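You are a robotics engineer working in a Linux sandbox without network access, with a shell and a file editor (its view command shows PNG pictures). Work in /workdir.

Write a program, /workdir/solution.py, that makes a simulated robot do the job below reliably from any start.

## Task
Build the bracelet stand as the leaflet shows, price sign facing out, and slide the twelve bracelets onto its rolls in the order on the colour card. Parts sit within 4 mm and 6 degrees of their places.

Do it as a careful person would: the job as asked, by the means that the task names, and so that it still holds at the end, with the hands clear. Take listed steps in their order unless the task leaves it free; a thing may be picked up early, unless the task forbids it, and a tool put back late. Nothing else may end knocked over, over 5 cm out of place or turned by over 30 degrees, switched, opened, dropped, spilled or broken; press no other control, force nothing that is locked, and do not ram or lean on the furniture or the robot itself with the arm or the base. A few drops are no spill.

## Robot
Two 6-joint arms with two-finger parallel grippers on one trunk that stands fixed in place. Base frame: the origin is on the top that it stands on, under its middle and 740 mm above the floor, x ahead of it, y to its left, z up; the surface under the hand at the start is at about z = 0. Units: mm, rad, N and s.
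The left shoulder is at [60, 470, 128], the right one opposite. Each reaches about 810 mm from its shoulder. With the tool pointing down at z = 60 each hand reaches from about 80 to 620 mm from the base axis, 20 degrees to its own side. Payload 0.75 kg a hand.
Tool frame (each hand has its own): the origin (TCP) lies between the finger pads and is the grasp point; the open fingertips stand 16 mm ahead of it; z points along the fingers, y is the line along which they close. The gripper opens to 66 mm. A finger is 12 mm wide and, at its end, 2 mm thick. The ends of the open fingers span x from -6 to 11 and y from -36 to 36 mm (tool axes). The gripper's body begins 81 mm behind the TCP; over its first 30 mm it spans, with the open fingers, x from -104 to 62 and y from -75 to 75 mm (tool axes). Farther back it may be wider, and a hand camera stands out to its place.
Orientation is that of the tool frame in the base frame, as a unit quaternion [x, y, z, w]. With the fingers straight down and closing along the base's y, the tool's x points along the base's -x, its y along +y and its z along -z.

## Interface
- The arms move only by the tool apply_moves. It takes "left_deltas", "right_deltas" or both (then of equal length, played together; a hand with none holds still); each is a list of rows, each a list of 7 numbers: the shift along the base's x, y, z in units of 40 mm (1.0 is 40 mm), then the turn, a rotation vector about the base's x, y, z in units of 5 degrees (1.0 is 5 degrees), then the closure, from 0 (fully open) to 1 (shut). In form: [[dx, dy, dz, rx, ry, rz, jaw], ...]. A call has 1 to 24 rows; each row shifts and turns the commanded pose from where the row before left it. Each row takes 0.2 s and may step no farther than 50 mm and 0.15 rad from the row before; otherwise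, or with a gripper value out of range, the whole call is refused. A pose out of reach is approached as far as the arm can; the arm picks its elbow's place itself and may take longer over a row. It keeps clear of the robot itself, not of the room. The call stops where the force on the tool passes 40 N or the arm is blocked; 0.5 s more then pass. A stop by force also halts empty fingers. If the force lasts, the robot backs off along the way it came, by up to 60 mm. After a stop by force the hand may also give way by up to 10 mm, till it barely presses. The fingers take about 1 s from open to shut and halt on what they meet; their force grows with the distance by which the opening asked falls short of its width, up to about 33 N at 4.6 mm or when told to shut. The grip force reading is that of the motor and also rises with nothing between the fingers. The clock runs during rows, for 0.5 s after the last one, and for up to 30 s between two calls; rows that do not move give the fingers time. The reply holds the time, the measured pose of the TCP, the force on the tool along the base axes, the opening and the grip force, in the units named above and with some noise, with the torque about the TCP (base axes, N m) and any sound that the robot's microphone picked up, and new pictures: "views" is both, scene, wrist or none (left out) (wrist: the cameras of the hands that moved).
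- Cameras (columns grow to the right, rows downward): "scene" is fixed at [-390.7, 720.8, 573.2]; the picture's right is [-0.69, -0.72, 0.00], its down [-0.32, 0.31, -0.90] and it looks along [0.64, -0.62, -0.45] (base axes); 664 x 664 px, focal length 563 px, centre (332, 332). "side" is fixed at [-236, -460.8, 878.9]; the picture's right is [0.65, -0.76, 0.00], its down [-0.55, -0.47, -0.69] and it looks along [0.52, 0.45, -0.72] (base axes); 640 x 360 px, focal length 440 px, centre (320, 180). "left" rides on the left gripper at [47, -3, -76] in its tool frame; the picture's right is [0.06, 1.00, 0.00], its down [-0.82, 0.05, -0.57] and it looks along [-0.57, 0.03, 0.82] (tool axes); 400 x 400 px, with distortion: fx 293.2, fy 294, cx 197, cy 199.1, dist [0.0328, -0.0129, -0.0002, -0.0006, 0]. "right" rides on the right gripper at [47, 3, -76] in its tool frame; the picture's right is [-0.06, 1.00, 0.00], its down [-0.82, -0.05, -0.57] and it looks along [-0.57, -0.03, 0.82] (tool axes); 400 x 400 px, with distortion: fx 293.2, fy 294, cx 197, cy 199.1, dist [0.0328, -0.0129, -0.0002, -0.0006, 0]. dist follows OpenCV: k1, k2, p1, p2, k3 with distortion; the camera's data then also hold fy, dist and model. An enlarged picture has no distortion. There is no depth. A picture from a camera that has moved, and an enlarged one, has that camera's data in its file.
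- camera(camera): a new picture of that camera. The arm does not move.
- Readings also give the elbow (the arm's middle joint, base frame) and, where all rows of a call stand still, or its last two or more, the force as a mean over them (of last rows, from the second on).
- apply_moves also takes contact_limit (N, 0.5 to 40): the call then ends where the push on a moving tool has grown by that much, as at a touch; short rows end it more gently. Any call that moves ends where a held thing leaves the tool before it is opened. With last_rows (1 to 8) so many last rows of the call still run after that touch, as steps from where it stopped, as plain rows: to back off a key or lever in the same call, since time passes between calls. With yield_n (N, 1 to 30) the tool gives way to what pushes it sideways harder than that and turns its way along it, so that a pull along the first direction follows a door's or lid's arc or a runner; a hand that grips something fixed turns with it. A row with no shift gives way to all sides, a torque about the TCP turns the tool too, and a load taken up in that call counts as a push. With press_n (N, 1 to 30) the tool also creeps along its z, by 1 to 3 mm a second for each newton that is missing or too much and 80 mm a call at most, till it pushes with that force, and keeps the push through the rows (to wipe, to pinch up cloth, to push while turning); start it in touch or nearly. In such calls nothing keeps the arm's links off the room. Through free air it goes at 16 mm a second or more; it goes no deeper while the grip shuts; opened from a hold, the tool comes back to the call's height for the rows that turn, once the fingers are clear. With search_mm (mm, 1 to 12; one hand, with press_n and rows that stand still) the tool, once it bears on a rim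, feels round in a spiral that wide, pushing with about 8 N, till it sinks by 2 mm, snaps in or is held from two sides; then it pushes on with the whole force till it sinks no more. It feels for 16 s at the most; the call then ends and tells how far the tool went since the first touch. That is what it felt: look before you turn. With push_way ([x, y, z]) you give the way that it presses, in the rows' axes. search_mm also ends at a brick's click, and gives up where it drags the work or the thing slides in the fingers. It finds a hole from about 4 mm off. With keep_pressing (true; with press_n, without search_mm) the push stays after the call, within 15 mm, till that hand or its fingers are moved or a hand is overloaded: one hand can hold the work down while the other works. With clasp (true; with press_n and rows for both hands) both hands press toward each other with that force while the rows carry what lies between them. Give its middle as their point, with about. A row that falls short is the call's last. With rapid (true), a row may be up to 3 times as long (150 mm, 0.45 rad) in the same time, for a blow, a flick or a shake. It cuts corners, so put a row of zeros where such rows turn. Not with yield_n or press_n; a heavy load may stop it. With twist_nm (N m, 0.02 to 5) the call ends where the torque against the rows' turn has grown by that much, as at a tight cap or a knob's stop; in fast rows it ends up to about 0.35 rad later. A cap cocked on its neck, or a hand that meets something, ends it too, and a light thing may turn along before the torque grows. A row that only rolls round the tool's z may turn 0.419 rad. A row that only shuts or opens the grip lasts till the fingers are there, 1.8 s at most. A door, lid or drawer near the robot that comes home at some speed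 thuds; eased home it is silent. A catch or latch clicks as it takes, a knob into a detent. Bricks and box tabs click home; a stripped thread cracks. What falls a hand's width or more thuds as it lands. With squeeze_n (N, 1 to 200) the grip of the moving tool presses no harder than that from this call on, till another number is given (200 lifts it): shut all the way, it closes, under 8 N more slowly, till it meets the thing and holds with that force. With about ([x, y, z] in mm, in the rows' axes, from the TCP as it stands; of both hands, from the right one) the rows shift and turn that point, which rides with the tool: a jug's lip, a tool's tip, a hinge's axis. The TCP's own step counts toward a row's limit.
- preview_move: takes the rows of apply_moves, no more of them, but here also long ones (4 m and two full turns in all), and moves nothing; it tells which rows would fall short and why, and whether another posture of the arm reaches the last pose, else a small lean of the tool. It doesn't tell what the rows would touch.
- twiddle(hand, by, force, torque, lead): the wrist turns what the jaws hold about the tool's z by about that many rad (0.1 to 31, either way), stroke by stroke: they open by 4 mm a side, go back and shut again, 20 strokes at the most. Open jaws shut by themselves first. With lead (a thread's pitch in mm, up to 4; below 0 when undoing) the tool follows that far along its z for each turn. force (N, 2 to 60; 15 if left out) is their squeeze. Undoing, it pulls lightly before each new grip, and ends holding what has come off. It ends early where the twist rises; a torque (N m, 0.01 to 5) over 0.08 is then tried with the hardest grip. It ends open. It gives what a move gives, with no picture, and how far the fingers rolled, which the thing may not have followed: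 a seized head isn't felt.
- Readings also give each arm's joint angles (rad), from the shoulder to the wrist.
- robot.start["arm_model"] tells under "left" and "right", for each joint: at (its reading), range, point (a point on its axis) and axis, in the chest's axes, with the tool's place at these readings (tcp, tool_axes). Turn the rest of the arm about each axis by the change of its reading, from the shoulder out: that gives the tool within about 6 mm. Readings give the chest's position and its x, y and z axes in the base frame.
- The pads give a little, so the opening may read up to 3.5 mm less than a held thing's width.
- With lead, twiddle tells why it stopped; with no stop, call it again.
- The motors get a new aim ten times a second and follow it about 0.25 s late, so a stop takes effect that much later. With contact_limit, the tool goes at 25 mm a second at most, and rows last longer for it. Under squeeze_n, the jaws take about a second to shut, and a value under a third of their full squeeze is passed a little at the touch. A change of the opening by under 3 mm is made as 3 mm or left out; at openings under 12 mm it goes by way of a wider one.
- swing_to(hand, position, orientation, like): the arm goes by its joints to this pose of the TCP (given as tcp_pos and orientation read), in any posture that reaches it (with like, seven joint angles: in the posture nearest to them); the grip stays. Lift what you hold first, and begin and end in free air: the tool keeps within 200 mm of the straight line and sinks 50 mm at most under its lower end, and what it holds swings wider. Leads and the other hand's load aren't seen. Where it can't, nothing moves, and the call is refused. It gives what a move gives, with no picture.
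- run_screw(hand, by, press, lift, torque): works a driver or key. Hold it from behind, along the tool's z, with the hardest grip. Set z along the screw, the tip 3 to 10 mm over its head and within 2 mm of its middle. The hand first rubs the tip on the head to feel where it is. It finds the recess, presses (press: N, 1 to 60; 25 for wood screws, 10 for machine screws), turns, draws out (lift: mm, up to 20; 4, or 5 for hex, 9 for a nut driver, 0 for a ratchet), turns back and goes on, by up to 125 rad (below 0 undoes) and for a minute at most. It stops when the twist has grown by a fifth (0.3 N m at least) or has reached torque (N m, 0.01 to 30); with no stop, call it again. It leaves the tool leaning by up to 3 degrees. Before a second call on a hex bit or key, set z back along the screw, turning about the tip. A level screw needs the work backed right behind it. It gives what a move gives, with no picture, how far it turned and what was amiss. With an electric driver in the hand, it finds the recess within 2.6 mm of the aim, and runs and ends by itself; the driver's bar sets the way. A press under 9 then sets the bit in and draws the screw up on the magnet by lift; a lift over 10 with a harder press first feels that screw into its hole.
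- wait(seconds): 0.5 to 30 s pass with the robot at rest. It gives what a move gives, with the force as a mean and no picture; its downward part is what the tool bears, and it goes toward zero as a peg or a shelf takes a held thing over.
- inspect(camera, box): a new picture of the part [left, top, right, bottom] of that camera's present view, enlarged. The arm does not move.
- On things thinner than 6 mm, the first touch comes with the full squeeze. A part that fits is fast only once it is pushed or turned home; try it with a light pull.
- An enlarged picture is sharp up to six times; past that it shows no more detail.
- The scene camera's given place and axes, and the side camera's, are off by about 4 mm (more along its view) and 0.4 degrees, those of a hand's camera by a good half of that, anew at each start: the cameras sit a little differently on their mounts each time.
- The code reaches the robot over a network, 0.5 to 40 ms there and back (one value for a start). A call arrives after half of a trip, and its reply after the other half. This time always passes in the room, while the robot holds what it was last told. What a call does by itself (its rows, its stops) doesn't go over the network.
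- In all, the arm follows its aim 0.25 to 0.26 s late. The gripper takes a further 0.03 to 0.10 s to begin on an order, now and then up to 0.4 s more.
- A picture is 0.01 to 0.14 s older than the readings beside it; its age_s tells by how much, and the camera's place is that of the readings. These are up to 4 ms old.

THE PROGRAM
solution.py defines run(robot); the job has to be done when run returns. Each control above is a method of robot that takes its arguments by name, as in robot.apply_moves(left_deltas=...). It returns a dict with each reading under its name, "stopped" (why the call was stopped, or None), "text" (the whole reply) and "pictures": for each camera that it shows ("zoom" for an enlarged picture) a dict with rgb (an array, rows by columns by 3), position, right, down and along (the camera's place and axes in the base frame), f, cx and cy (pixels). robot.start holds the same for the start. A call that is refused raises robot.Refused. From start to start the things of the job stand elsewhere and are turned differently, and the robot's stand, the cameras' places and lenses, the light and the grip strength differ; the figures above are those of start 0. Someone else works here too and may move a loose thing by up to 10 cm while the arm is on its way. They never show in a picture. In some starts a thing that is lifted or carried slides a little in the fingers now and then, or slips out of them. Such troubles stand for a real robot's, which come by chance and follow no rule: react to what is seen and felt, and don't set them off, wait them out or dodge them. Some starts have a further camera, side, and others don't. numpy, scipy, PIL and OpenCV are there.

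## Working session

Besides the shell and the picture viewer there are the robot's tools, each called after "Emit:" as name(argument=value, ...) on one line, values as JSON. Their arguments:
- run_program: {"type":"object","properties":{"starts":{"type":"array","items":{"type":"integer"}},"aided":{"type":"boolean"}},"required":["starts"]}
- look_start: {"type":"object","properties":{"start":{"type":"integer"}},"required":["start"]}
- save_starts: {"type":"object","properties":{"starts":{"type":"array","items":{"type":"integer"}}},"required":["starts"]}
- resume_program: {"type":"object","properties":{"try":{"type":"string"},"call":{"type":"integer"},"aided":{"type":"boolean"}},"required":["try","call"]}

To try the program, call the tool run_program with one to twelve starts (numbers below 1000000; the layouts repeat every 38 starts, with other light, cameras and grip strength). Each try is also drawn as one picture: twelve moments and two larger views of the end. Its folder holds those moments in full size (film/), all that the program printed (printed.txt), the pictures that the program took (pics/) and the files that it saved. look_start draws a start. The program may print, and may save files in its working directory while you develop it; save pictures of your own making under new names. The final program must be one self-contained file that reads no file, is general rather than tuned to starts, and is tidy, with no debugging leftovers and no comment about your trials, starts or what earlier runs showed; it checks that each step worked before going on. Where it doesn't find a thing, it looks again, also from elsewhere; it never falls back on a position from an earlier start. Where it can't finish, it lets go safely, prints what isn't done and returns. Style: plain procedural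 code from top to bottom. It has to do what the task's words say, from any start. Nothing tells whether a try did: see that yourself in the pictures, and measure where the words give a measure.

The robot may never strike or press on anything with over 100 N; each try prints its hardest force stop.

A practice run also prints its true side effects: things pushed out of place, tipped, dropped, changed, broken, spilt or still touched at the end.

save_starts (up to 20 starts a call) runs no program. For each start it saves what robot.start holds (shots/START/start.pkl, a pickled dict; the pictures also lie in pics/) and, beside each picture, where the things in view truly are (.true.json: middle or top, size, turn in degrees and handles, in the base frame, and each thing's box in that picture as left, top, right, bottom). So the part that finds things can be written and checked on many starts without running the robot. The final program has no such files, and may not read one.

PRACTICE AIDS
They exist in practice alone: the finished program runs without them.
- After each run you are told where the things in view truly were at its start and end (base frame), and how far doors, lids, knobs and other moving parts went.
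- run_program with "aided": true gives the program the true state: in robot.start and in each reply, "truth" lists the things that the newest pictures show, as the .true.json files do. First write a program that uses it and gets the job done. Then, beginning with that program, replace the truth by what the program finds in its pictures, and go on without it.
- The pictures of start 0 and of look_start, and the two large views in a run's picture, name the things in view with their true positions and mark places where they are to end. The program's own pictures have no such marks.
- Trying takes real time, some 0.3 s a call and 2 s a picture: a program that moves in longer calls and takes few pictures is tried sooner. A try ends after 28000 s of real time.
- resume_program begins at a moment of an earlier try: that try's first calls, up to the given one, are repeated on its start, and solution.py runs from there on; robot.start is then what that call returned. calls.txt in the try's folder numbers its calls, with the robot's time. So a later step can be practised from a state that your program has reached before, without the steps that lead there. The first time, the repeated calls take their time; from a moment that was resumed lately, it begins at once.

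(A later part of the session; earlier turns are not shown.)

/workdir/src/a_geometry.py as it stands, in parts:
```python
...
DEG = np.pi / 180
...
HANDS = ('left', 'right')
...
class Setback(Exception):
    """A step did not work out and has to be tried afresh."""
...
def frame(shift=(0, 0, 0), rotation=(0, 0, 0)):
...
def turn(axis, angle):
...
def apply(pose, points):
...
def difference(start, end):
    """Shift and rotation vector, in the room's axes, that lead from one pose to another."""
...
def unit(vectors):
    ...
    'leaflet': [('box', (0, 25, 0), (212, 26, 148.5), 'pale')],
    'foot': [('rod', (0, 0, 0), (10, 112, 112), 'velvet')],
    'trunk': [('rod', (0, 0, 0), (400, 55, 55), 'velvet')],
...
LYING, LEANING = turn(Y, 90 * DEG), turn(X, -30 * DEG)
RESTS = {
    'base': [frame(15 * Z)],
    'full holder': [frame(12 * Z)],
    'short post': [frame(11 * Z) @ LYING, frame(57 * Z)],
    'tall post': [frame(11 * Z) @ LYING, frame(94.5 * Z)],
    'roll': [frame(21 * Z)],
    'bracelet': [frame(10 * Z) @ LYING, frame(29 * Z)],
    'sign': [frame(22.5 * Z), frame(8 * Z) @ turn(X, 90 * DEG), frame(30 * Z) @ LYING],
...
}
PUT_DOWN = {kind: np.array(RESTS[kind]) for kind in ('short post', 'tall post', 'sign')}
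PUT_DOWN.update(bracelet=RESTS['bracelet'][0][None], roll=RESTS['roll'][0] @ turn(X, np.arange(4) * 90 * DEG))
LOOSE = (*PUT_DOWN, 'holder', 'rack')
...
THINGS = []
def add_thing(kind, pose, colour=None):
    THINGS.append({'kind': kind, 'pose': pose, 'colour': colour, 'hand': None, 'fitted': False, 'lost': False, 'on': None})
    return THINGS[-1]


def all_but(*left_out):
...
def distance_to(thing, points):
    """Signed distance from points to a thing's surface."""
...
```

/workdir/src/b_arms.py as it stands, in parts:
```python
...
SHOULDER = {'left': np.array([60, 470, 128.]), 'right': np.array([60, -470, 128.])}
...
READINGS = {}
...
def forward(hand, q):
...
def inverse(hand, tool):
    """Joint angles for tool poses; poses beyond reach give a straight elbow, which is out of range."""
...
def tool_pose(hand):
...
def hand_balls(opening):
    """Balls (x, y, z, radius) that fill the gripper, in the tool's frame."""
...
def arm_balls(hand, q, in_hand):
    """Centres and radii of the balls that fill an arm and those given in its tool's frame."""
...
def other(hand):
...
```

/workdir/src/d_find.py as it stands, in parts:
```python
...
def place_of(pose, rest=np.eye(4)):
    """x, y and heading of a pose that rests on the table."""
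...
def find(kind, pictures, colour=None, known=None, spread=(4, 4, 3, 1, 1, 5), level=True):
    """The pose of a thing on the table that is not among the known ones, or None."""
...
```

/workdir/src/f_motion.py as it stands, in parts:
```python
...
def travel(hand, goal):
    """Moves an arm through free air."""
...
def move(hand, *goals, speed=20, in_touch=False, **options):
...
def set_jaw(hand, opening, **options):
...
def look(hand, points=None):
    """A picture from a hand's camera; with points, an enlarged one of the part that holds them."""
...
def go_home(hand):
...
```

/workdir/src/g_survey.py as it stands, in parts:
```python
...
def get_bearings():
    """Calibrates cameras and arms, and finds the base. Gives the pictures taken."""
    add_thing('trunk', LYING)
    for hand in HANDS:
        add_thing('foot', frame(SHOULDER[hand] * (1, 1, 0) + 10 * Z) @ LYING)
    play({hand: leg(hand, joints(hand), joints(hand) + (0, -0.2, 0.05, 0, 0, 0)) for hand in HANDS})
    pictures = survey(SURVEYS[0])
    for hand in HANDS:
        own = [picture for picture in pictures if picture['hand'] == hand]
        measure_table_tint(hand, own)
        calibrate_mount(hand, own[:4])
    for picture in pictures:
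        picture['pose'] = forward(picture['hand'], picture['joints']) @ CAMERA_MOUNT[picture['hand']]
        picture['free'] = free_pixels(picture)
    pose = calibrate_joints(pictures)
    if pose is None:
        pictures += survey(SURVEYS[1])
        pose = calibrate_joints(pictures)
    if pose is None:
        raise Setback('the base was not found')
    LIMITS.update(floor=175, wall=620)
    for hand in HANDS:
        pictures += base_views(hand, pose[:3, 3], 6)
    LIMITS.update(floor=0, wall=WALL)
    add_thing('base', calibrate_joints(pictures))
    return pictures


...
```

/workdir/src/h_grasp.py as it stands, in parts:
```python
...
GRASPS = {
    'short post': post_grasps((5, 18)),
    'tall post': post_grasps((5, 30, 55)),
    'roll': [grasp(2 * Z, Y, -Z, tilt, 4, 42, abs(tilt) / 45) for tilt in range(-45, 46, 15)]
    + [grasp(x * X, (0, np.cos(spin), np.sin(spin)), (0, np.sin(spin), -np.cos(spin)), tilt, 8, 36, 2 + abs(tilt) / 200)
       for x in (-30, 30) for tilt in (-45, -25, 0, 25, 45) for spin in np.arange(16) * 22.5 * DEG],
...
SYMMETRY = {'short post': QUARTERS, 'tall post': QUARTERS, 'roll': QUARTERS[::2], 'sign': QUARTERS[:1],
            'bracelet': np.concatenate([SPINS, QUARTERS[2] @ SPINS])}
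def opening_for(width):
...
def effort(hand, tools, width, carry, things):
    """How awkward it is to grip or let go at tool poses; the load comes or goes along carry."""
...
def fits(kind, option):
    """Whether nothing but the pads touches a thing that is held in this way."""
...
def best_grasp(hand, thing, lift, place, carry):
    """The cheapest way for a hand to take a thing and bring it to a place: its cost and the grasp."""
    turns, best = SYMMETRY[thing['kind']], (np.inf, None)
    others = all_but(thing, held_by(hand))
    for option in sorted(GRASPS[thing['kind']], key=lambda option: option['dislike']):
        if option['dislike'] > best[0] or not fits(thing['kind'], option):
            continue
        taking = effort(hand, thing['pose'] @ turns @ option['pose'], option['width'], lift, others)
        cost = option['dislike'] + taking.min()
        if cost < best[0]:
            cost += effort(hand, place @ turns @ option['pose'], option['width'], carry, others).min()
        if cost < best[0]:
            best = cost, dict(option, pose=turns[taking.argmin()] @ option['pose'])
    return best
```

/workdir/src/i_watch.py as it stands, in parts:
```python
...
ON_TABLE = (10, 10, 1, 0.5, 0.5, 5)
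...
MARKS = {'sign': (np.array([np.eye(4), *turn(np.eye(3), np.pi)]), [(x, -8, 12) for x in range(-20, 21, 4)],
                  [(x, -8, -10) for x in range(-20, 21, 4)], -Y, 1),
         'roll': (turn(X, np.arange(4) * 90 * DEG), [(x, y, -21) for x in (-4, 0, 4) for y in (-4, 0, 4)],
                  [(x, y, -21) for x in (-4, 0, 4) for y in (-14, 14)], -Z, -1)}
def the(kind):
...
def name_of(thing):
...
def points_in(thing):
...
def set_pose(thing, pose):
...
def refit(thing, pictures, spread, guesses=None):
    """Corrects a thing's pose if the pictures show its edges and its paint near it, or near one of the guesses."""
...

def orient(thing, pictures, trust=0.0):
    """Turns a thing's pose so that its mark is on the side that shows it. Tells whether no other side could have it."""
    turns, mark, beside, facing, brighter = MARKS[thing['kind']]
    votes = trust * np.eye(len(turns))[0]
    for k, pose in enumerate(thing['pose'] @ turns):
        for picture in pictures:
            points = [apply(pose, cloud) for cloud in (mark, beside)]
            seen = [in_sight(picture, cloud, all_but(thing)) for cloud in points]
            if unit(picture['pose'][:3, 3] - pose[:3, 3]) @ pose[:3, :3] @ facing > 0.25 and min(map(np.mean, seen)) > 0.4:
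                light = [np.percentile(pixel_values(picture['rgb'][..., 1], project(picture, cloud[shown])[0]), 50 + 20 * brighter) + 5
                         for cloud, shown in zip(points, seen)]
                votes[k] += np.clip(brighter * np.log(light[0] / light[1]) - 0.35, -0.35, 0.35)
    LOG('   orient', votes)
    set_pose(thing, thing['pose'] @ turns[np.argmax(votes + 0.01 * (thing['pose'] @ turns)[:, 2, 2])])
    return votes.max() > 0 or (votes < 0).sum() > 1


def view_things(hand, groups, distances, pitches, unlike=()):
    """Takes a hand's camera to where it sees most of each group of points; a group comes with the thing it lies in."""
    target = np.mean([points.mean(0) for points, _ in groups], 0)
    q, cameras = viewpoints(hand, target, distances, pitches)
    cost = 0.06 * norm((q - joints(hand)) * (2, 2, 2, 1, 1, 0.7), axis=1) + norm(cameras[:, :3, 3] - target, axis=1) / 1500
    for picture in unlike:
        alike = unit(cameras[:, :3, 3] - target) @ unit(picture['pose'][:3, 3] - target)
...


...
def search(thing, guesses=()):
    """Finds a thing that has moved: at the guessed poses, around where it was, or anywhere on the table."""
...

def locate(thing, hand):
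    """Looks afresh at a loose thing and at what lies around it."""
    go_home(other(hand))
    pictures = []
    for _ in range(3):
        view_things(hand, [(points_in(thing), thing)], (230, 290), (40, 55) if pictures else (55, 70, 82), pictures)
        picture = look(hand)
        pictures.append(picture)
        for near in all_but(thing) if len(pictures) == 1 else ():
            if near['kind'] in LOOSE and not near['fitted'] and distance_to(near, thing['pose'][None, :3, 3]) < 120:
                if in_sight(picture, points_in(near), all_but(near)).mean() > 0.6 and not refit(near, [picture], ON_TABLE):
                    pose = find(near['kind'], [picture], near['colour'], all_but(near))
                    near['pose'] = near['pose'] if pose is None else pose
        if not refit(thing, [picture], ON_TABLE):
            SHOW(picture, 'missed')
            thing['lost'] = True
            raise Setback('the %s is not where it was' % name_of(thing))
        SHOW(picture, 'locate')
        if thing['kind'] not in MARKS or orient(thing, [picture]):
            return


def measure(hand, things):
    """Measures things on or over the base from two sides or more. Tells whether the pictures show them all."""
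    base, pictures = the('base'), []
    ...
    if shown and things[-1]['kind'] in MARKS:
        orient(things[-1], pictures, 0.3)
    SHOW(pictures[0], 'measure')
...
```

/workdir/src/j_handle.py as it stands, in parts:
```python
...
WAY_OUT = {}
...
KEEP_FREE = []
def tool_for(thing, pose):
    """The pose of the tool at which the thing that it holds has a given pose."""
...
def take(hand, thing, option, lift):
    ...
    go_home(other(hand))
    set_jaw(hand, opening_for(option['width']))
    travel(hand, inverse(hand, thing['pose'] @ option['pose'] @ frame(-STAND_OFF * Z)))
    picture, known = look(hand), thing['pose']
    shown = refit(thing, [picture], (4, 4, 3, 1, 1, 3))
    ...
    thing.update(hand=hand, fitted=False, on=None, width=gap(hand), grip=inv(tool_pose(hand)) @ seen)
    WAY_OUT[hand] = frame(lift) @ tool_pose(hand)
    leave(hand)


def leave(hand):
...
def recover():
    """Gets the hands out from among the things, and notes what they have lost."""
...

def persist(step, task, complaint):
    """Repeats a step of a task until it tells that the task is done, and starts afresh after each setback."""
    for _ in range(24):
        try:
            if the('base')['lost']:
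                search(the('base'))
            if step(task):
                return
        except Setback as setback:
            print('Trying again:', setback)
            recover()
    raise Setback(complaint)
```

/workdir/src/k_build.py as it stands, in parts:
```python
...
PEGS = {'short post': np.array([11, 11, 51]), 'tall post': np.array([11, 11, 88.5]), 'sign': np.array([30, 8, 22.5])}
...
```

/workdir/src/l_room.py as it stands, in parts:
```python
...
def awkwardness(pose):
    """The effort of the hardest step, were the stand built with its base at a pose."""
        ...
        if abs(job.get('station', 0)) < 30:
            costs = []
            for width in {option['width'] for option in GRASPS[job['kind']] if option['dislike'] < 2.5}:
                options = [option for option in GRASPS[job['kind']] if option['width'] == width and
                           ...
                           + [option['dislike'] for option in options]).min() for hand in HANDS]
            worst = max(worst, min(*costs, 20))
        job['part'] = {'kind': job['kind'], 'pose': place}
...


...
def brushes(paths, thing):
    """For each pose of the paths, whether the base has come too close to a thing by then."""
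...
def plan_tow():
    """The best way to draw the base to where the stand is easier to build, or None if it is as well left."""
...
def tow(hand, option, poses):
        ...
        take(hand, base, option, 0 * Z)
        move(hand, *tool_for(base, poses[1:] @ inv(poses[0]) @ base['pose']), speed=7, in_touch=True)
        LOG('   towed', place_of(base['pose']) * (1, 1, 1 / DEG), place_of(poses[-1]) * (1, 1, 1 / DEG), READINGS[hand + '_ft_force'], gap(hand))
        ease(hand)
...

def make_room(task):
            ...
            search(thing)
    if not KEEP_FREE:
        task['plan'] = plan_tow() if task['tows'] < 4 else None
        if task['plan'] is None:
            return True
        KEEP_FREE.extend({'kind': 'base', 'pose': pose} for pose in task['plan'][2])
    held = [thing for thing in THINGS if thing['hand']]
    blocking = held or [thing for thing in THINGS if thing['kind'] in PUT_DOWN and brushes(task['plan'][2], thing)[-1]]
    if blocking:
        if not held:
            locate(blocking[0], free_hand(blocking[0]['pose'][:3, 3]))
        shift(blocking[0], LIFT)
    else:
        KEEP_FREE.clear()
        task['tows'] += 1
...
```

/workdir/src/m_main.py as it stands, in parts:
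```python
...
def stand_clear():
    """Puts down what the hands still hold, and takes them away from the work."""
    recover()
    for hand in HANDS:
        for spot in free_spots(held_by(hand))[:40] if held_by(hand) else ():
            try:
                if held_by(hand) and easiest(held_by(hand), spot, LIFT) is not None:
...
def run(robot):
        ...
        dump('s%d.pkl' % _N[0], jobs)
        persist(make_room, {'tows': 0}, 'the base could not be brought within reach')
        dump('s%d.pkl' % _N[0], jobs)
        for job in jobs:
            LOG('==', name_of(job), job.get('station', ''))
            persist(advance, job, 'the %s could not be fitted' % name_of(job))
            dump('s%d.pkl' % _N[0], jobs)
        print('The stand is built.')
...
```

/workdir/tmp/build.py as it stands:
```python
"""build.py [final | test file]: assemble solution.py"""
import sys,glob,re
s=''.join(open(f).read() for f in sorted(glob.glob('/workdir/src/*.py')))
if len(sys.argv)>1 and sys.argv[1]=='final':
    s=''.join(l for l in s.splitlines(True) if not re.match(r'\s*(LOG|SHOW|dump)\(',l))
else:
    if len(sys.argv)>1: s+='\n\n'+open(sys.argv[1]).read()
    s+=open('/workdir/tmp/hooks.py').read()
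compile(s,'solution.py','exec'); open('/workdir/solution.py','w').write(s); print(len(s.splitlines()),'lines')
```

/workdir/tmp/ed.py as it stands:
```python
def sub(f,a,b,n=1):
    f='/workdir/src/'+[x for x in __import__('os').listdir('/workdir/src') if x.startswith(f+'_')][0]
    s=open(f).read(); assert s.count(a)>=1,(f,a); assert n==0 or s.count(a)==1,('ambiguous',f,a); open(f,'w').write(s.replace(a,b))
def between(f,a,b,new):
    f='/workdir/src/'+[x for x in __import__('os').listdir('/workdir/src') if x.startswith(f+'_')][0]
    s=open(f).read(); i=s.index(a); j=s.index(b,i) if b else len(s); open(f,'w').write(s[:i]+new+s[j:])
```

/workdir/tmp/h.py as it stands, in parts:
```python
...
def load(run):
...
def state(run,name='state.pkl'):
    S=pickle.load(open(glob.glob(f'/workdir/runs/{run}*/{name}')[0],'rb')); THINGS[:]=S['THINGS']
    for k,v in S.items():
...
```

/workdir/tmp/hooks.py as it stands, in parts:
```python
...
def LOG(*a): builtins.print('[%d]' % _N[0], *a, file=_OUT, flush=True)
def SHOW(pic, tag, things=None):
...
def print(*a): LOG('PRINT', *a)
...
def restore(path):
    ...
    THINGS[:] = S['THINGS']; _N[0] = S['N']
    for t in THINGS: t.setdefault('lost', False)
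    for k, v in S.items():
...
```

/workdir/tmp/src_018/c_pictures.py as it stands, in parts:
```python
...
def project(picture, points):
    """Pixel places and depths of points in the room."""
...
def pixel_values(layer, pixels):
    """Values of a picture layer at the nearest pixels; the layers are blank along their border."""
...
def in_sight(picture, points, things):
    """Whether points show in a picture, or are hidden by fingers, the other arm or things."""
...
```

```bash
cd /workdir/tmp; cat > t25.py <<'EOF'
from h import *
import collections,re
D=pickle.load(open('/workdir/runs/025_start13/prev.pkl','rb'))
print(collections.Counter(re.sub(r'[-\d.]+','#',t)[:230] for _,_,t in D).most_common(8))
rows=[]
for h,q,t in D:
    T=forward(h,q); B=hand_balls(66); C=apply(T,B[:,:3])-SHOULDER[h]*(1,1,0)
    bad='body' in t; r=np.hypot(C[:,0],C[:,1])-B[:,3]
    near=np.hypot(*(T[:2,3]-SHOULDER[h][:2]))<235
    if near: rows.append((bad,q[2],*[r[(C[:,2]>lo)&(C[:,2]<=hi)].min() if ((C[:,2]>lo)&(C[:,2]<=hi)).any() else 999 for lo,hi in ((-50,40),(40,100),(100,170),(170,260),(260,900))],T[2,3]))
    elif bad: print('mid',h,T[:3,3].round(),q.round(2))
R=np.array(rows,float); print(len(R),R[:,0].sum())
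b=R[R[:,0]==1]; g=R[R[:,0]==0]
print('bad'); print(b[np.argsort(-b[:,2:6].min(1))][:14].round(2))
print('good min per band',g[:,1].max(),np.percentile(g[:,2:7],[0,1,3,10],axis=0).round())
EOF
python3 t25.py
```

```text
[('every row is in reach', 479), ("left hand would fall short: row # (row #: the arm would meet the robot's body; short by # mm and # rad; no clear posture reaches the last pose from here; it does with the tool turned by [#, #, #] rad about the base axes)", 62), ("right hand would fall short: row # (row #: the arm would meet the robot's body; short by # mm and # rad; no clear posture reaches the last pose from here; it does with the tool turned by [#, #, #] rad about the base axes)", 53), ('left hand would fall short: row # (row #: joint # at its end (# is at the shoulder); short by # mm and # rad; another posture of the arm reaches the last pose)', 25), ('right hand would fall short: row # (row #: joint # at its end (# is at the shoulder); short by # mm and # rad; another posture of the arm reaches the last pose)', 23), ("right hand would fall short: row # (row #: the arm would meet the robot's body; short by # mm and # rad; no clear posture reaches the last pose from here)", 16), ("left hand would fall short: row # (row #: the arm would meet the robot's body; short by # mm and # rad; no clear posture reaches the last pose from here)", 13), ('left hand would fall short: row # (row #: joint # at its end (# is at the shoulder); short by # mm and # rad; no clear posture reaches the last pose from here; it does with the tool turned by [#, #, #] rad about the base axes)', 12)]
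mid left [116. 113.  10.] [-1.57  0.35  1.91  0.32  1.08  0.85]
mid left [95. 45. 10.] [-1.49  0.8   1.17 -0.    1.74 -0.01]
mid left [ 87. -54. 100.] [-1.75  0.96  0.64  0.7   1.9   1.17]
mid left [115.  21.  10.] [-1.7   0.63  1.52  0.62  1.28 -2.16]
mid left [ 79.  26. 100.] [-1.69  0.37  1.53  0.37  1.31  1.32]
mid left [87. 40. 30.] [-1.64  0.77  1.18  0.29  1.75 -2.68]
mid left [88. 22. 30.] [-1.76  0.32  2.05  1.13  0.66 -1.87]
mid left [71. -5. 10.] [-1.59  0.54  1.53  0.11  1.04 -1.32]
mid right [101. -96.  10.] [ 1.55  0.41  1.79 -0.19  1.17 -0.57]
mid right [73. 32. 30.] [ 1.54  0.61  1.34  0.    1.18 -0.17]
mid right [100.  27.  60.] [ 1.72  0.58  1.41 -0.63  1.24  1.83]
mid right [ 73. -16.  60.] [ 1.75  0.77  1.11 -0.49  1.79  2.39]
mid right [ 94. -28.  10.] [ 1.63  0.5   1.64 -0.35  1.08 -1.24]
560 138.0
bad
[[  1.     2.52 138.85 135.6  127.95 177.76 999.    30.  ]
 [  1.     2.68 153.88 114.41 124.06 146.95 999.    10.  ]
 [  1.     2.75 144.92 114.07 134.06 999.   999.    10.  ]
 [  1.     2.56 130.65 137.32 112.68 182.57 999.    10.  ]
 [  1.     2.44 110.89 124.24 145.22 999.   999.    10.  ]
 [  1.     2.61 118.94 108.7  116.   159.41 999.    10.  ]
 [  1.     2.7  146.35 112.13 108.45 123.94 999.    30.  ]
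 [  1.     2.44 999.   108.15 119.23 198.56 999.    60.  ]
 [  1.     2.56 110.26 107.94 133.18 999.   999.    10.  ]
 [  1.     2.61 115.03 111.7  106.78 171.03 999.    10.  ]
 [  1.     2.63 139.32 115.31 106.72 153.21 999.    30.  ]
 [  1.     2.57 116.28 106.56 150.04 187.38 999.    10.  ]
 [  1.     2.54 107.06 106.1  118.52 173.94 999.    30.  ]
 [  1.     2.71 143.6  105.6  119.57 133.74 999.    10.  ]]
good min per band 2.9149749408323746 [[ 95.  52.  22.  11.  30.]
 [112.  83.  58.  41.  56.]
 [122.  99.  67.  61.  98.]
 [141. 111.  90.  88. 137.]]
```

```bash
cd /workdir/tmp; cat > t25.py <<'EOF'
from h import *
D=pickle.load(open('/workdir/runs/025_start13/prev.pkl','rb'))
B=hand_balls(66); S=[];M=[]
for h,q,t in D:
    if not('body' in t or 'every row' in t): continue
    T=forward(h,q); bad='body' in t; C=apply(T,B[:,:3])
    if np.hypot(*(T[:2,3]-SHOULDER[h][:2]))<235:
        c=C-SHOULDER[h]*(1,1,0); S.append((bad,np.hypot(c[:,0],c[:,1]),c[:,2],q))
    else:
        c,r=arm_balls(h,q,B); M.append((bad,(np.hypot(c[:,0],c[:,1])-r).min(),(np.hypot(C[:,0],C[:,1])-B[:,3]).min(),c[(np.hypot(c[:,0],c[:,1])-r).argmin()][2]))
M=np.array(M,float); print('mid bad',M[M[:,0]==1][:,1:].round().T,'good',np.sort(M[M[:,0]==0][:,1])[:20].round())
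bad=np.array([s[0] for s in S])
for H in (60,100,130,160,200):
  for R in (90,100,110,115,125):
    d=np.array([(np.hypot((r-R).clip(0),(z-H).clip(0))+np.minimum(np.maximum(r-R,z-H),0)-B[:,3]).min() for _,r,z,q in S])
    print(H,R,'missed',(bad&(d>0.5)).sum(),'>5',(bad&(d>5)).sum(),'needless',(~bad&(d<0.5)).sum(),end=' | ')
  print()
print(bad.sum(),(~bad).sum())
EOF
python3 t25.py
```

```text
mid bad [[ 24.  20. -10. -34. -13.  -7.  -1.   5.   2.  -0. -20. -17.  -0.]
 [ 24.  20.   2. -34. -13.  -2.  -1.   5.   2.  -0. -20. -17.  -0.]
 [ 83.  96. 245. 176. 292. 210. 108.  86.  89. 124. 201. 123.  99.]] good [-5.  4.  6. 13. 13. 17. 20. 22. 23. 24. 24. 29. 32. 33. 34. 35. 36. 38. 38. 38.]
60 90 missed 104 >5 93 needless 0 | 60 100 missed 91 >5 76 needless 0 | 60 110 missed 59 >5 35 needless 1 | 60 115 missed 40 >5 27 needless 4 | 60 125 missed 17 >5 11 needless 29 | 
100 90 missed 63 >5 51 needless 7 | 100 100 missed 36 >5 21 needless 13 | 100 110 missed 11 >5 2 needless 42 | 100 115 missed 4 >5 1 needless 65 | 100 125 missed 2 >5 1 needless 116 | 
130 90 missed 50 >5 43 needless 22 | 130 100 missed 26 >5 16 needless 44 | 130 110 missed 5 >5 1 needless 80 | 130 115 missed 1 >5 1 needless 109 | 130 125 missed 1 >5 0 needless 164 | 
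160 90 missed 47 >5 37 needless 33 | 160 100 missed 24 >5 16 needless 64 | 160 110 missed 5 >5 1 needless 108 | 160 115 missed 1 >5 1 needless 138 | 160 125 missed 1 >5 0 needless 186 | 
200 90 missed 47 >5 36 needless 43 | 200 100 missed 23 >5 16 needless 78 | 200 110 missed 5 >5 1 needless 124 | 200 115 missed 1 >5 1 needless 154 | 200 125 missed 1 >5 0 needless 195 | 
138 382
```

```bash
cd /workdir; sed -n '/^\[107\] ==/,/^\[184\] ==/p' runs/024_start5/out.txt | grep -vE "camera|view|lower" | cut -c1-130 | head -40; sed -n '/^\[126\]/,/^\[138\]/p' runs/024_start18/out.txt | cut -c1-150 | head; grep -h -B1 -A7 "dip" runs/024_start{2,9}/out.txt | grep -E "dip|PRINT|==|off" | cut -c1-110
```

```text
[107] == roll 
[109]    refit roll [-1.76  6.    0.97  0.52  0.07  0.25] share 0.82 paint 0.96 doubt 1.06
[109]    refit roll [-0.65  5.06  1.92  0.41  0.01  0.57] share 0.87 paint 0.73 doubt 0.64
[109]    orient [ 0.   -0.35 -0.29  0.  ]
[112]    refit roll [-0.09 -0.03  4.6  -0.77 -0.72 -0.79] share 0.94 paint 0.93 doubt 0.34
[115]    at grasp [ 0.22 -0.82  0.64] dislike 0.6666666666666666
[116]    gripped 41.7 24.4
[123]    refit short post [ 0.92  0.34 -0.51 -0.17  0.25  0.72] share 0.86 paint 0.90 doubt 0.21
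[123]    refit roll [  0.24  -2.95 -13.63   2.06  -2.3    0.5 ] share 0.61 paint 0.84 doubt 0.20
[125]    orient [ 0.3   0.35 -0.35  0.  ]
[125] PRINT Trying again: the roll is the wrong way round
[127] PRINT Moving the roll to a handier spot.
[140]    off by 212.9 mm 90.1 deg
[142]    refit roll [ 0.82  2.21 -0.01  0.3  -0.47 -0.22] share 0.97 paint 0.94 doubt 0.45
[142]    orient [ 0.   -0.27  0.    0.  ]
[145]    refit roll [-6.53  0.27  2.97 -0.12  0.45  0.35] share 0.94 paint 0.91 doubt 0.73
[145]    orient [ 0.    0.   -0.31 -0.35]
[149]    refit roll [ 7.59  1.34 -3.1  -0.14 -0.82 -0.5 ] share 0.96 paint 0.94 doubt 0.53
[152]    at grasp [0.25 0.16 0.28] dislike 2.125
[153]    gripped 35.0 24.2
[162]    refit short post [-0.29  0.11  0.04 -0.17 -0.1  -0.24] share 0.86 paint 0.89 doubt 0.26
[162]    refit roll [ 0.2  -1.32 -1.75 -1.46  0.87  1.35] share 0.82 paint 0.86 doubt 0.19
[165]    orient [ 0.3  -0.29 -0.33  0.  ]
[167]    settle [-0.1  1.3 -3. ] [0.2 0.3 0.1]
[168]    settle [ 1.5 -0.3 -2.7] [-0.5 -0.2 -0. ]
[169]    settle [ 1.1  0.1 -1. ] [-0.2  0.  -0.2]
[170]    settle [-0.  -0.1  1.6] [ 0. -0.  0.]
[182]    refit short post [-0.31 -0.17 -0.   -0.63 -0.4  -2.16] share 0.90 paint 0.81 doubt 3.00
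[182]    refit roll [ 0.24 -1.56  1.07 -0.29  0.18  0.57] share 0.69 paint 0.82 doubt 0.13
[184]    orient [ 0.3  -0.29 -0.29 -0.35]
[184]    off by 2.5 mm 0.7 deg
[184] == yellow bracelet -28
[85]    dip [ 6.81  3.98  4.6  -0.11 -0.47  0.71] [-2.3, 5.7, 2.0]
[86]    dip [13.26  8.72  3.23  0.03 -0.8   1.1 ] [2.8, 1.9, 1.7]
[87]    dip [ 1.89 -3.95 13.14 -1.49 -0.56  0.76] [2.2, -0.8, 9.4]
[87] PRINT Trying again: the short post does not go in
[101]    dip [ 3.31 -1.62  2.78 -0.71 -0.76  0.23] [7.0, -5.2, 0.0]
[102]    dip [ 7.98  1.77  1.62 -0.44 -1.06  0.54] [8.4, -6.6, -0.5]
[103]    dip [ 2.11  2.04 10.48 -0.54 -0.25  0.27] [-4.1, 6.4, 7.7]
[103] PRINT Trying again: the short post does not go in
[119]    dip [-2.6   1.53  2.1   0.57  0.72  0.07] [-4.5, 5.1, 1.5]
[120]    dip [-0.39 -3.35  5.45 -0.85 -0.39 -0.07] [4.0, -5.8, -1.0]
[83]    dip [-4.48 -4.26  0.69 -0.94  0.03 -0.18] [0.1, -3.8, -1.6]
[84]    dip [-0.02  0.54  0.22 -0.73 -0.51 -0.12] [0.6, 2.3, -1.1]
[320]    dip [ 5.95  2.72  7.29 -0.2  -0.68  0.26] [2.7, 0.5, 1.9]
[321]    dip [ 1.75 -0.34  7.33 -0.2  -0.62 -0.01] [1.7, -0.7, 0.1]
[322]    dip [-5.24 -6.01 13.11 -1.21 -0.21  0.22] [-3.8, 1.6, 2.5]
[322] PRINT Trying again: the tall post does not go in
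[337]    dip [ 8.22  2.49  3.8  -0.46 -1.13  0.35] [4.5, -3.1, 5.2]
[338]    dip [ 8.79  6.97  1.63  0.2  -0.65  0.52] [-3.8, 7.4, -1.9]
[339]    dip [-2.88 -2.96  2.66 -0.4  -0.16 -0.09] [-2.7, 1.1, -1.4]
[607]    dip [ 5.59 -3.27  2.06 -0.71 -0.41 -0.24] [4.3, -8.5, -0.4]
[608]    dip [ 0.53  0.62  0.93  0.27  0.12 -0.02] [-0.7, -0.2, -0.2]
```

```bash
cd /workdir/tmp; cat > p2.py <<'EOF'
from ed import *
sub('a', "'foot': [('rod', (0, 0, 0), (10, 112, 112), 'velvet')],", "'foot': [('rod', (0, 0, 0), (55, 113, 113), 'velvet')],")
sub('g', "(1, 1, 0) + 10 * Z) @ LYING)", "(1, 1, 0) + 55 * Z) @ LYING)")
sub('a', "frame(29 * Z)]", "frame(28.5 * Z)]")
between('a', "PUT_DOWN = {kind", "LOOSE = ", """PUT_DOWN = {kind: np.array(RESTS[kind]) for kind in ('short post', 'tall post', 'sign', 'bracelet')}
PUT_DOWN['roll'] = RESTS['roll'][0] @ turn(X, np.arange(4) * 90 * DEG)
""")
sub('a', """    THINGS.append({'kind': kind, 'pose': pose, 'colour': colour, 'hand': None, 'fitted': False, 'lost': False, 'on': None})
    return THINGS[-1]
""", """    THINGS.append({'kind': kind, 'pose': pose, 'colour': colour, 'hand': None, 'fitted': False, 'lost': False,
                   'on': None, 'failed grasps': []})
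""")
# grasps that failed are disliked
sub('h', """        taking = effort(hand, thing['pose'] @ turns @ option['pose'], option['width'], lift, others)
""", """        tools = thing['pose'] @ turns @ option['pose']
        taking = effort(hand, tools, option['width'], lift, others)
        taking += sum(1.5 * (norm(difference(tool, tools)[:, 3:], axis=1) < 0.5) for tool in thing['failed grasps'])
""")
sub('j', """    set_jaw(hand, opening_for(option['width']))
    travel(hand, inverse(hand, thing['pose']""", """    set_jaw(hand, opening_for(option['width']))
    thing['failed grasps'].append(thing['pose'] @ option['pose'])
    travel(hand, inverse(hand, thing['pose']""")
sub('j', """    WAY_OUT[hand] = frame(lift) @ tool_pose(hand)
    leave(hand)
""", """    thing['failed grasps'].clear()
    WAY_OUT[hand] = frame(lift) @ tool_pose(hand)
    leave(hand)
""")
# votes
between('i', "def orient(", "def view_things", '''def mark_votes(thing, pictures):
    """For each side that could bear a thing's mark: above 0 if the pictures show it there, below 0 if they show none."""
    turns, mark, beside, facing, brighter = MARKS[thing['kind']]
    votes = np.zeros(len(turns))
    for k, pose in enumerate(thing['pose'] @ turns):
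        for picture in pictures:
            points = [apply(pose, cloud) for cloud in (mark, beside)]
            seen = [in_sight(picture, cloud, all_but(thing)) for cloud in points]
            if unit(picture['pose'][:3, 3] - pose[:3, 3]) @ pose[:3, :3] @ facing > 0.25 and min(map(np.mean, seen)) > 0.4:
                light = [np.percentile(pixel_values(picture['rgb'][..., 1], project(picture, cloud[shown])[0]), 50 + 20 * brighter) + 5
                         for cloud, shown in zip(points, seen)]
                votes[k] += np.clip(brighter * np.log(light[0] / light[1]) - 0.35, -0.35, 0.35)
    LOG('   votes', votes)
    return votes


def orient(thing, votes):
    """Turns a thing's pose so that its mark is on the likeliest side."""
    poses = thing['pose'] @ MARKS[thing['kind']][0]
    set_pose(thing, poses[np.argmax(votes + 0.01 * poses[:, 2, 2])])


''')
between('i', "def locate(", "def measure(", '''def locate(thing, hand):
    """Looks afresh at a loose thing and at what lies around it, from more sides if it has a mark to be found."""
    go_home(other(hand))
    pictures, votes = [], np.zeros(4)
    while len(pictures) < (3 if thing['kind'] in MARKS else 1) and votes.max() <= 0 and (votes < 0).sum() < 3:
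        view_things(hand, [(points_in(thing), thing)], (230, 290), (40, 55) if thing['kind'] in MARKS else (55, 70, 82), pictures)
        picture = look(hand)
        pictures.append(picture)
        for near in all_but(thing) if len(pictures) == 1 else ():
            if near['kind'] in LOOSE and not near['fitted'] and distance_to(near, thing['pose'][None, :3, 3]) < 120:
                if in_sight(picture, points_in(near), all_but(near)).mean() > 0.6 and not refit(near, [picture], ON_TABLE):
                    pose = find(near['kind'], [picture], near['colour'], all_but(near))
                    near['pose'] = near['pose'] if pose is None else pose
        if not refit(thing, [picture], ON_TABLE):
            SHOW(picture, 'missed')
            thing['lost'] = True
            raise Setback('the %s is not where it was' % name_of(thing))
        SHOW(picture, 'locate')
        votes += mark_votes(thing, [picture]) if thing['kind'] in MARKS else 0
    if thing['kind'] in MARKS:
        orient(thing, votes)


''')
sub('i', "orient(things[-1], pictures, 0.3)", "orient(things[-1], mark_votes(things[-1], pictures) + (0.3, 0, 0, 0))")
between('l', "            costs = []\n", "            worst = max", """            costs, usual = [], [option for option in GRASPS[job['kind']] if option['dislike'] < 2.5 and fits(job['kind'], option)
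                                and (job['kind'] in PEGS or abs((RESTS[job['kind']][0] @ option['pose'])[2, 2]) > 0.65)]
            for width in {option['width'] for option in usual}:
                options = [option for option in usual if option['width'] == width]
                tools = (place @ SYMMETRY[job['kind']])[:, None] @ np.array([option['pose'] for option in options])
                costs += [(effort(hand, tools.reshape(-1, 4, 4), width, carry, things).reshape(tools.shape[:2])
                           + [option['dislike'] for option in options]).min() for hand in HANDS]
""")
sub('j', """def persist(step, task, complaint):
    \"\"\"Repeats a step of a task until it tells that the task is done, and starts afresh after each setback.\"\"\"
    for _ in range(24):
        try:
            if the('base')['lost']:
                search(the('base'))
            if step(task):
                return
        except Setback as setback:
            print('Trying again:', setback)
            recover()
    raise Setback(complaint)
""", """def persist(step, task):
    \"\"\"Repeats a step of a task, and starts afresh after each setback. Tells whether the task got done.\"\"\"
    complaints = []
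    for task['round'] in range(30):
        try:
            if the('base')['lost']:
                search(the('base'))
            if step(task):
                return True
        except Setback as setback:
            print('Trying again:', setback)
            recover()
            complaints.append(str(setback))
            if complaints.count(complaints[-1]) > 7:
                break
    return False
""")
sub('l', """    if not KEEP_FREE:
        task['plan'] = plan_tow() if task['tows'] < 4 else None
        if task['plan'] is None:
            return True
        KEEP_FREE.extend({'kind': 'base', 'pose': pose} for pose in task['plan'][2])
    held = [thing for thing in THINGS if thing['hand']]
""", """    held = [thing for thing in THINGS if thing['hand']]
    if not held and (not KEEP_FREE or task['round'] % 7 == 0):
        KEEP_FREE.clear()
        task['plan'] = plan_tow() if task['tows'] < 5 else None
        if task['plan'] is None:
            return True
        KEEP_FREE.extend({'kind': 'base', 'pose': pose} for pose in task['plan'][2])
""")
sub('m', """        persist(make_room, {'tows': 0}, 'the base could not be brought within reach')
""", """        if not persist(make_room, {'tows': 0}):
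            stand_clear()
""")
sub('m', """            persist(advance, job, 'the %s could not be fitted' % name_of(job))
""", """            if not persist(advance, job):
                raise Setback('the %s could not be fitted' % name_of(job))
""")
sub('m', """    recover()
    for hand in HANDS:
        for spot""", """    recover()
    KEEP_FREE.clear()
    for hand in HANDS:
        for spot""")
EOF
python3 p2.py; sed -i "s/for t in THINGS: t.setdefault('lost', False)/for t in THINGS: t.setdefault('lost', False); t.setdefault('failed grasps', [])/" hooks.py
sed -i "s/THINGS\[:\]=S\['THINGS'\]$/THINGS[:]=S['THINGS']; [t.setdefault('failed grasps',[]) for t in THINGS]/" h.py; cat t10.py | head -40; cat t9.py
```

```text
from t16 import *
import h
ims=[]
for run in ('008_start0','008_start56','008_start2','008_start49'):
    stocked(run); t0=time.time()
    for t in THINGS: t.setdefault('on',None)
    logs=[]; h.LOG=lambda *a:logs.append(a)
    plan=plan_tow()
    print(run,(place_of(the('base')['pose'])*(1,1,1/DEG)).round(),'awk %.1f'%logs[0][1],len(logs),'%.1fs'%(time.time()-t0),plan and (plan[0],plan[1]['width'],round(plan[1]['dislike']*60),(place_of(plan[2][-1])*(1,1,1/DEG)).round(),[name_of(t) for t in all_but(the('base')) if brushes(plan[2],t)[-1]],'%.1f'%awkwardness(plan[2][-1])))
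    ims.append(topmap([{'kind':'base','pose':p} for p in plan[2][::-3]] if plan else [])[:,100:880])
cv2.imwrite('s.jpg',np.vstack([np.hstack(ims[:2]),np.hstack(ims[2:])]))
from t8 import *
def stocked(run):
    f='/workdir/tmp/stock_%s.pkl'%run; P=prepared(run)
    if not os.path.exists(f):
        for kind,colour in STOCK:
            pose=find_leaflet(P) if kind=='leaflet' else find(kind,P,colour)
            if pose is None: print('MISSING',run,kind,colour); continue
            for part,place in IN_HOLDER.items() if kind=='full holder' else [(kind,(0,0,0))]: add_thing(part,pose@frame(place),colour)
        pickle.dump(THINGS,open(f,'wb'))
    THINGS[:]=pickle.load(open(f,'rb')); return P
def awk(pose):
    base=the('base'); old=base['pose']; base['pose']=pose
    things=[t for t in THINGS if t['kind'] not in PUT_DOWN]; out=[]
    for job in plan_jobs(COLOURS*2):
        place,carry=place_for(job); job['part']={'kind':job['kind'],'pose':place if job['kind']!='bracelet' else frame(-HANG*Z)@place}
        if abs(job.get('station',28))==28:
            G=[g for g in GRASPS[job['kind']] if g['dislike']<2]; best=(np.inf,'-')
            for w in {g['width'] for g in G}:
                Gw=[g for g in G if g['width']==w]; sym=SYMMETRY[job['kind']][:24] if job['kind']!='bracelet' else SYMMETRY['bracelet'][::2]
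                tools=(place@sym)[:,None]@np.array([g['pose'] for g in Gw])
                for hand in HANDS:
                    c=(effort(hand,tools.reshape(-1,4,4),w,carry,things).reshape(len(sym),-1)+[g['dislike'] for g in Gw]).min()
                    best=min(best,(c,hand[0]))
            out.append(best)
        things=things+[job['part']]
    base['pose']=old
    return out
if __name__=='__main__':
    for run in RUNS:
        stocked(run); t0=time.time(); a=awk(the('base')['pose'])
        print(run,(place_of(the('base')['pose'])*(1,1,1/DEG)).round(),' '.join('%.1f%s'%x for x in a),'%.1fs'%(time.time()-t0))
```

```bash
cd /workdir/tmp; cat > t26.py <<'EOF'
from h import *
import h,os,re
def first_state(run):
    f=sorted(glob.glob(f'/workdir/runs/{run}*/s[0-9]*.pkl'),key=lambda f:int(re.findall(r's(\d+).pkl',f)[0]))[0]
    S=state(run,os.path.basename(f)); READINGS.update(S['READINGS'])
    for t in THINGS:
        if t['kind']=='foot': t['pose'][2,3]=55
    return S
if __name__=='__main__':
  for run in sys.argv[1:]:
    first_state(run); t0=time.time(); logs=[]; h.LOG=lambda *a:logs.append(a)
    plan=plan_tow()
    print(run,(place_of(the('base')['pose'])*(1,1,1/DEG)).round(),'awk %.1f'%logs[0][1],len(logs),'%.1fs'%(time.time()-t0),plan and (plan[0],plan[1]['width'],round(plan[1]['dislike']*60),(place_of(plan[2][-1])*(1,1,1/DEG)).round(),[name_of(t) for t in all_but(the('base')) if brushes(plan[2],t)[-1]],'%.1f'%awkwardness(plan[2][-1])))
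EOF
python3 t26.py 024_start17 024_start2 024_start5 024_start9 & python3 t26.py 024_start4 024_start18 022_start0 022_start11 022_start13; wait
```

```text
024_start17 [393. -87.  23.] awk 20.0 18 17.7s ('right', 28.2, 20, array([353., -75.,  38.]), [], '2.6')
024_start2 [421. -20. 177.] awk 20.0 14 17.4s ('right', 58.2, 0, array([351.,  -7., 152.]), ['orange bracelet', 'teal bracelet'], '4.1')
024_start5 [198. 105.  62.] awk 20.0 39 35.5s ('left', 28.2, 20, array([180.,  76.,  79.]), [], '1.2')
024_start9 [345.  56. -89.] awk 1.1 1 0.7s None
024_start4 [387. -56.  88.] awk 20.0 7 15.4s ('right', 58.2, 0, array([287., -36.,  64.]), ['roll'], '1.1')
024_start18 [602. -12.  92.] awk 20.0 27 25.8s ('left', 58.2, 30, array([321.,  28., 116.]), ['red bracelet', 'orange bracelet', 'teal bracelet', 'red bracelet'], '2.2')
022_start0 [550.  99.  96.] awk 20.0 18 19.3s ('left', 58.2, 10, array([341., 155., 107.]), ['yellow bracelet', 'purple bracelet'], '1.3')
022_start11 [480.  21. 179.] awk 20.0 40 33.1s ('right', 58.2, 20, array([339.,  28., 142.]), ['red bracelet', 'orange bracelet', 'yellow bracelet'], '1.4')
022_start13 [397. 103. -90.] awk 1.5 1 0.6s None
```

```bash
cd /workdir/tmp; cat > p3.py <<'EOF'
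from ed import *
sub('l', """        move(hand, *tool_for(base, poses[1:] @ inv(poses[0]) @ base['pose']), speed=7, in_touch=True)
""", """        tools = tool_for(base, poses[1:] @ inv(poses[0]) @ base['pose'])
        move(hand, *tools, speed=7, in_touch=True)
        lag = difference(tool_pose(hand), tools[-1])[:3].clip(-30, 30) * (1, 1, 0)
        move(hand, frame(0.8 * lag) @ tools[-1], speed=7, in_touch=True)
""")
EOF
python3 p3.py; cd ..; python3 tmp/build.py
```

```text
1964 lines
```

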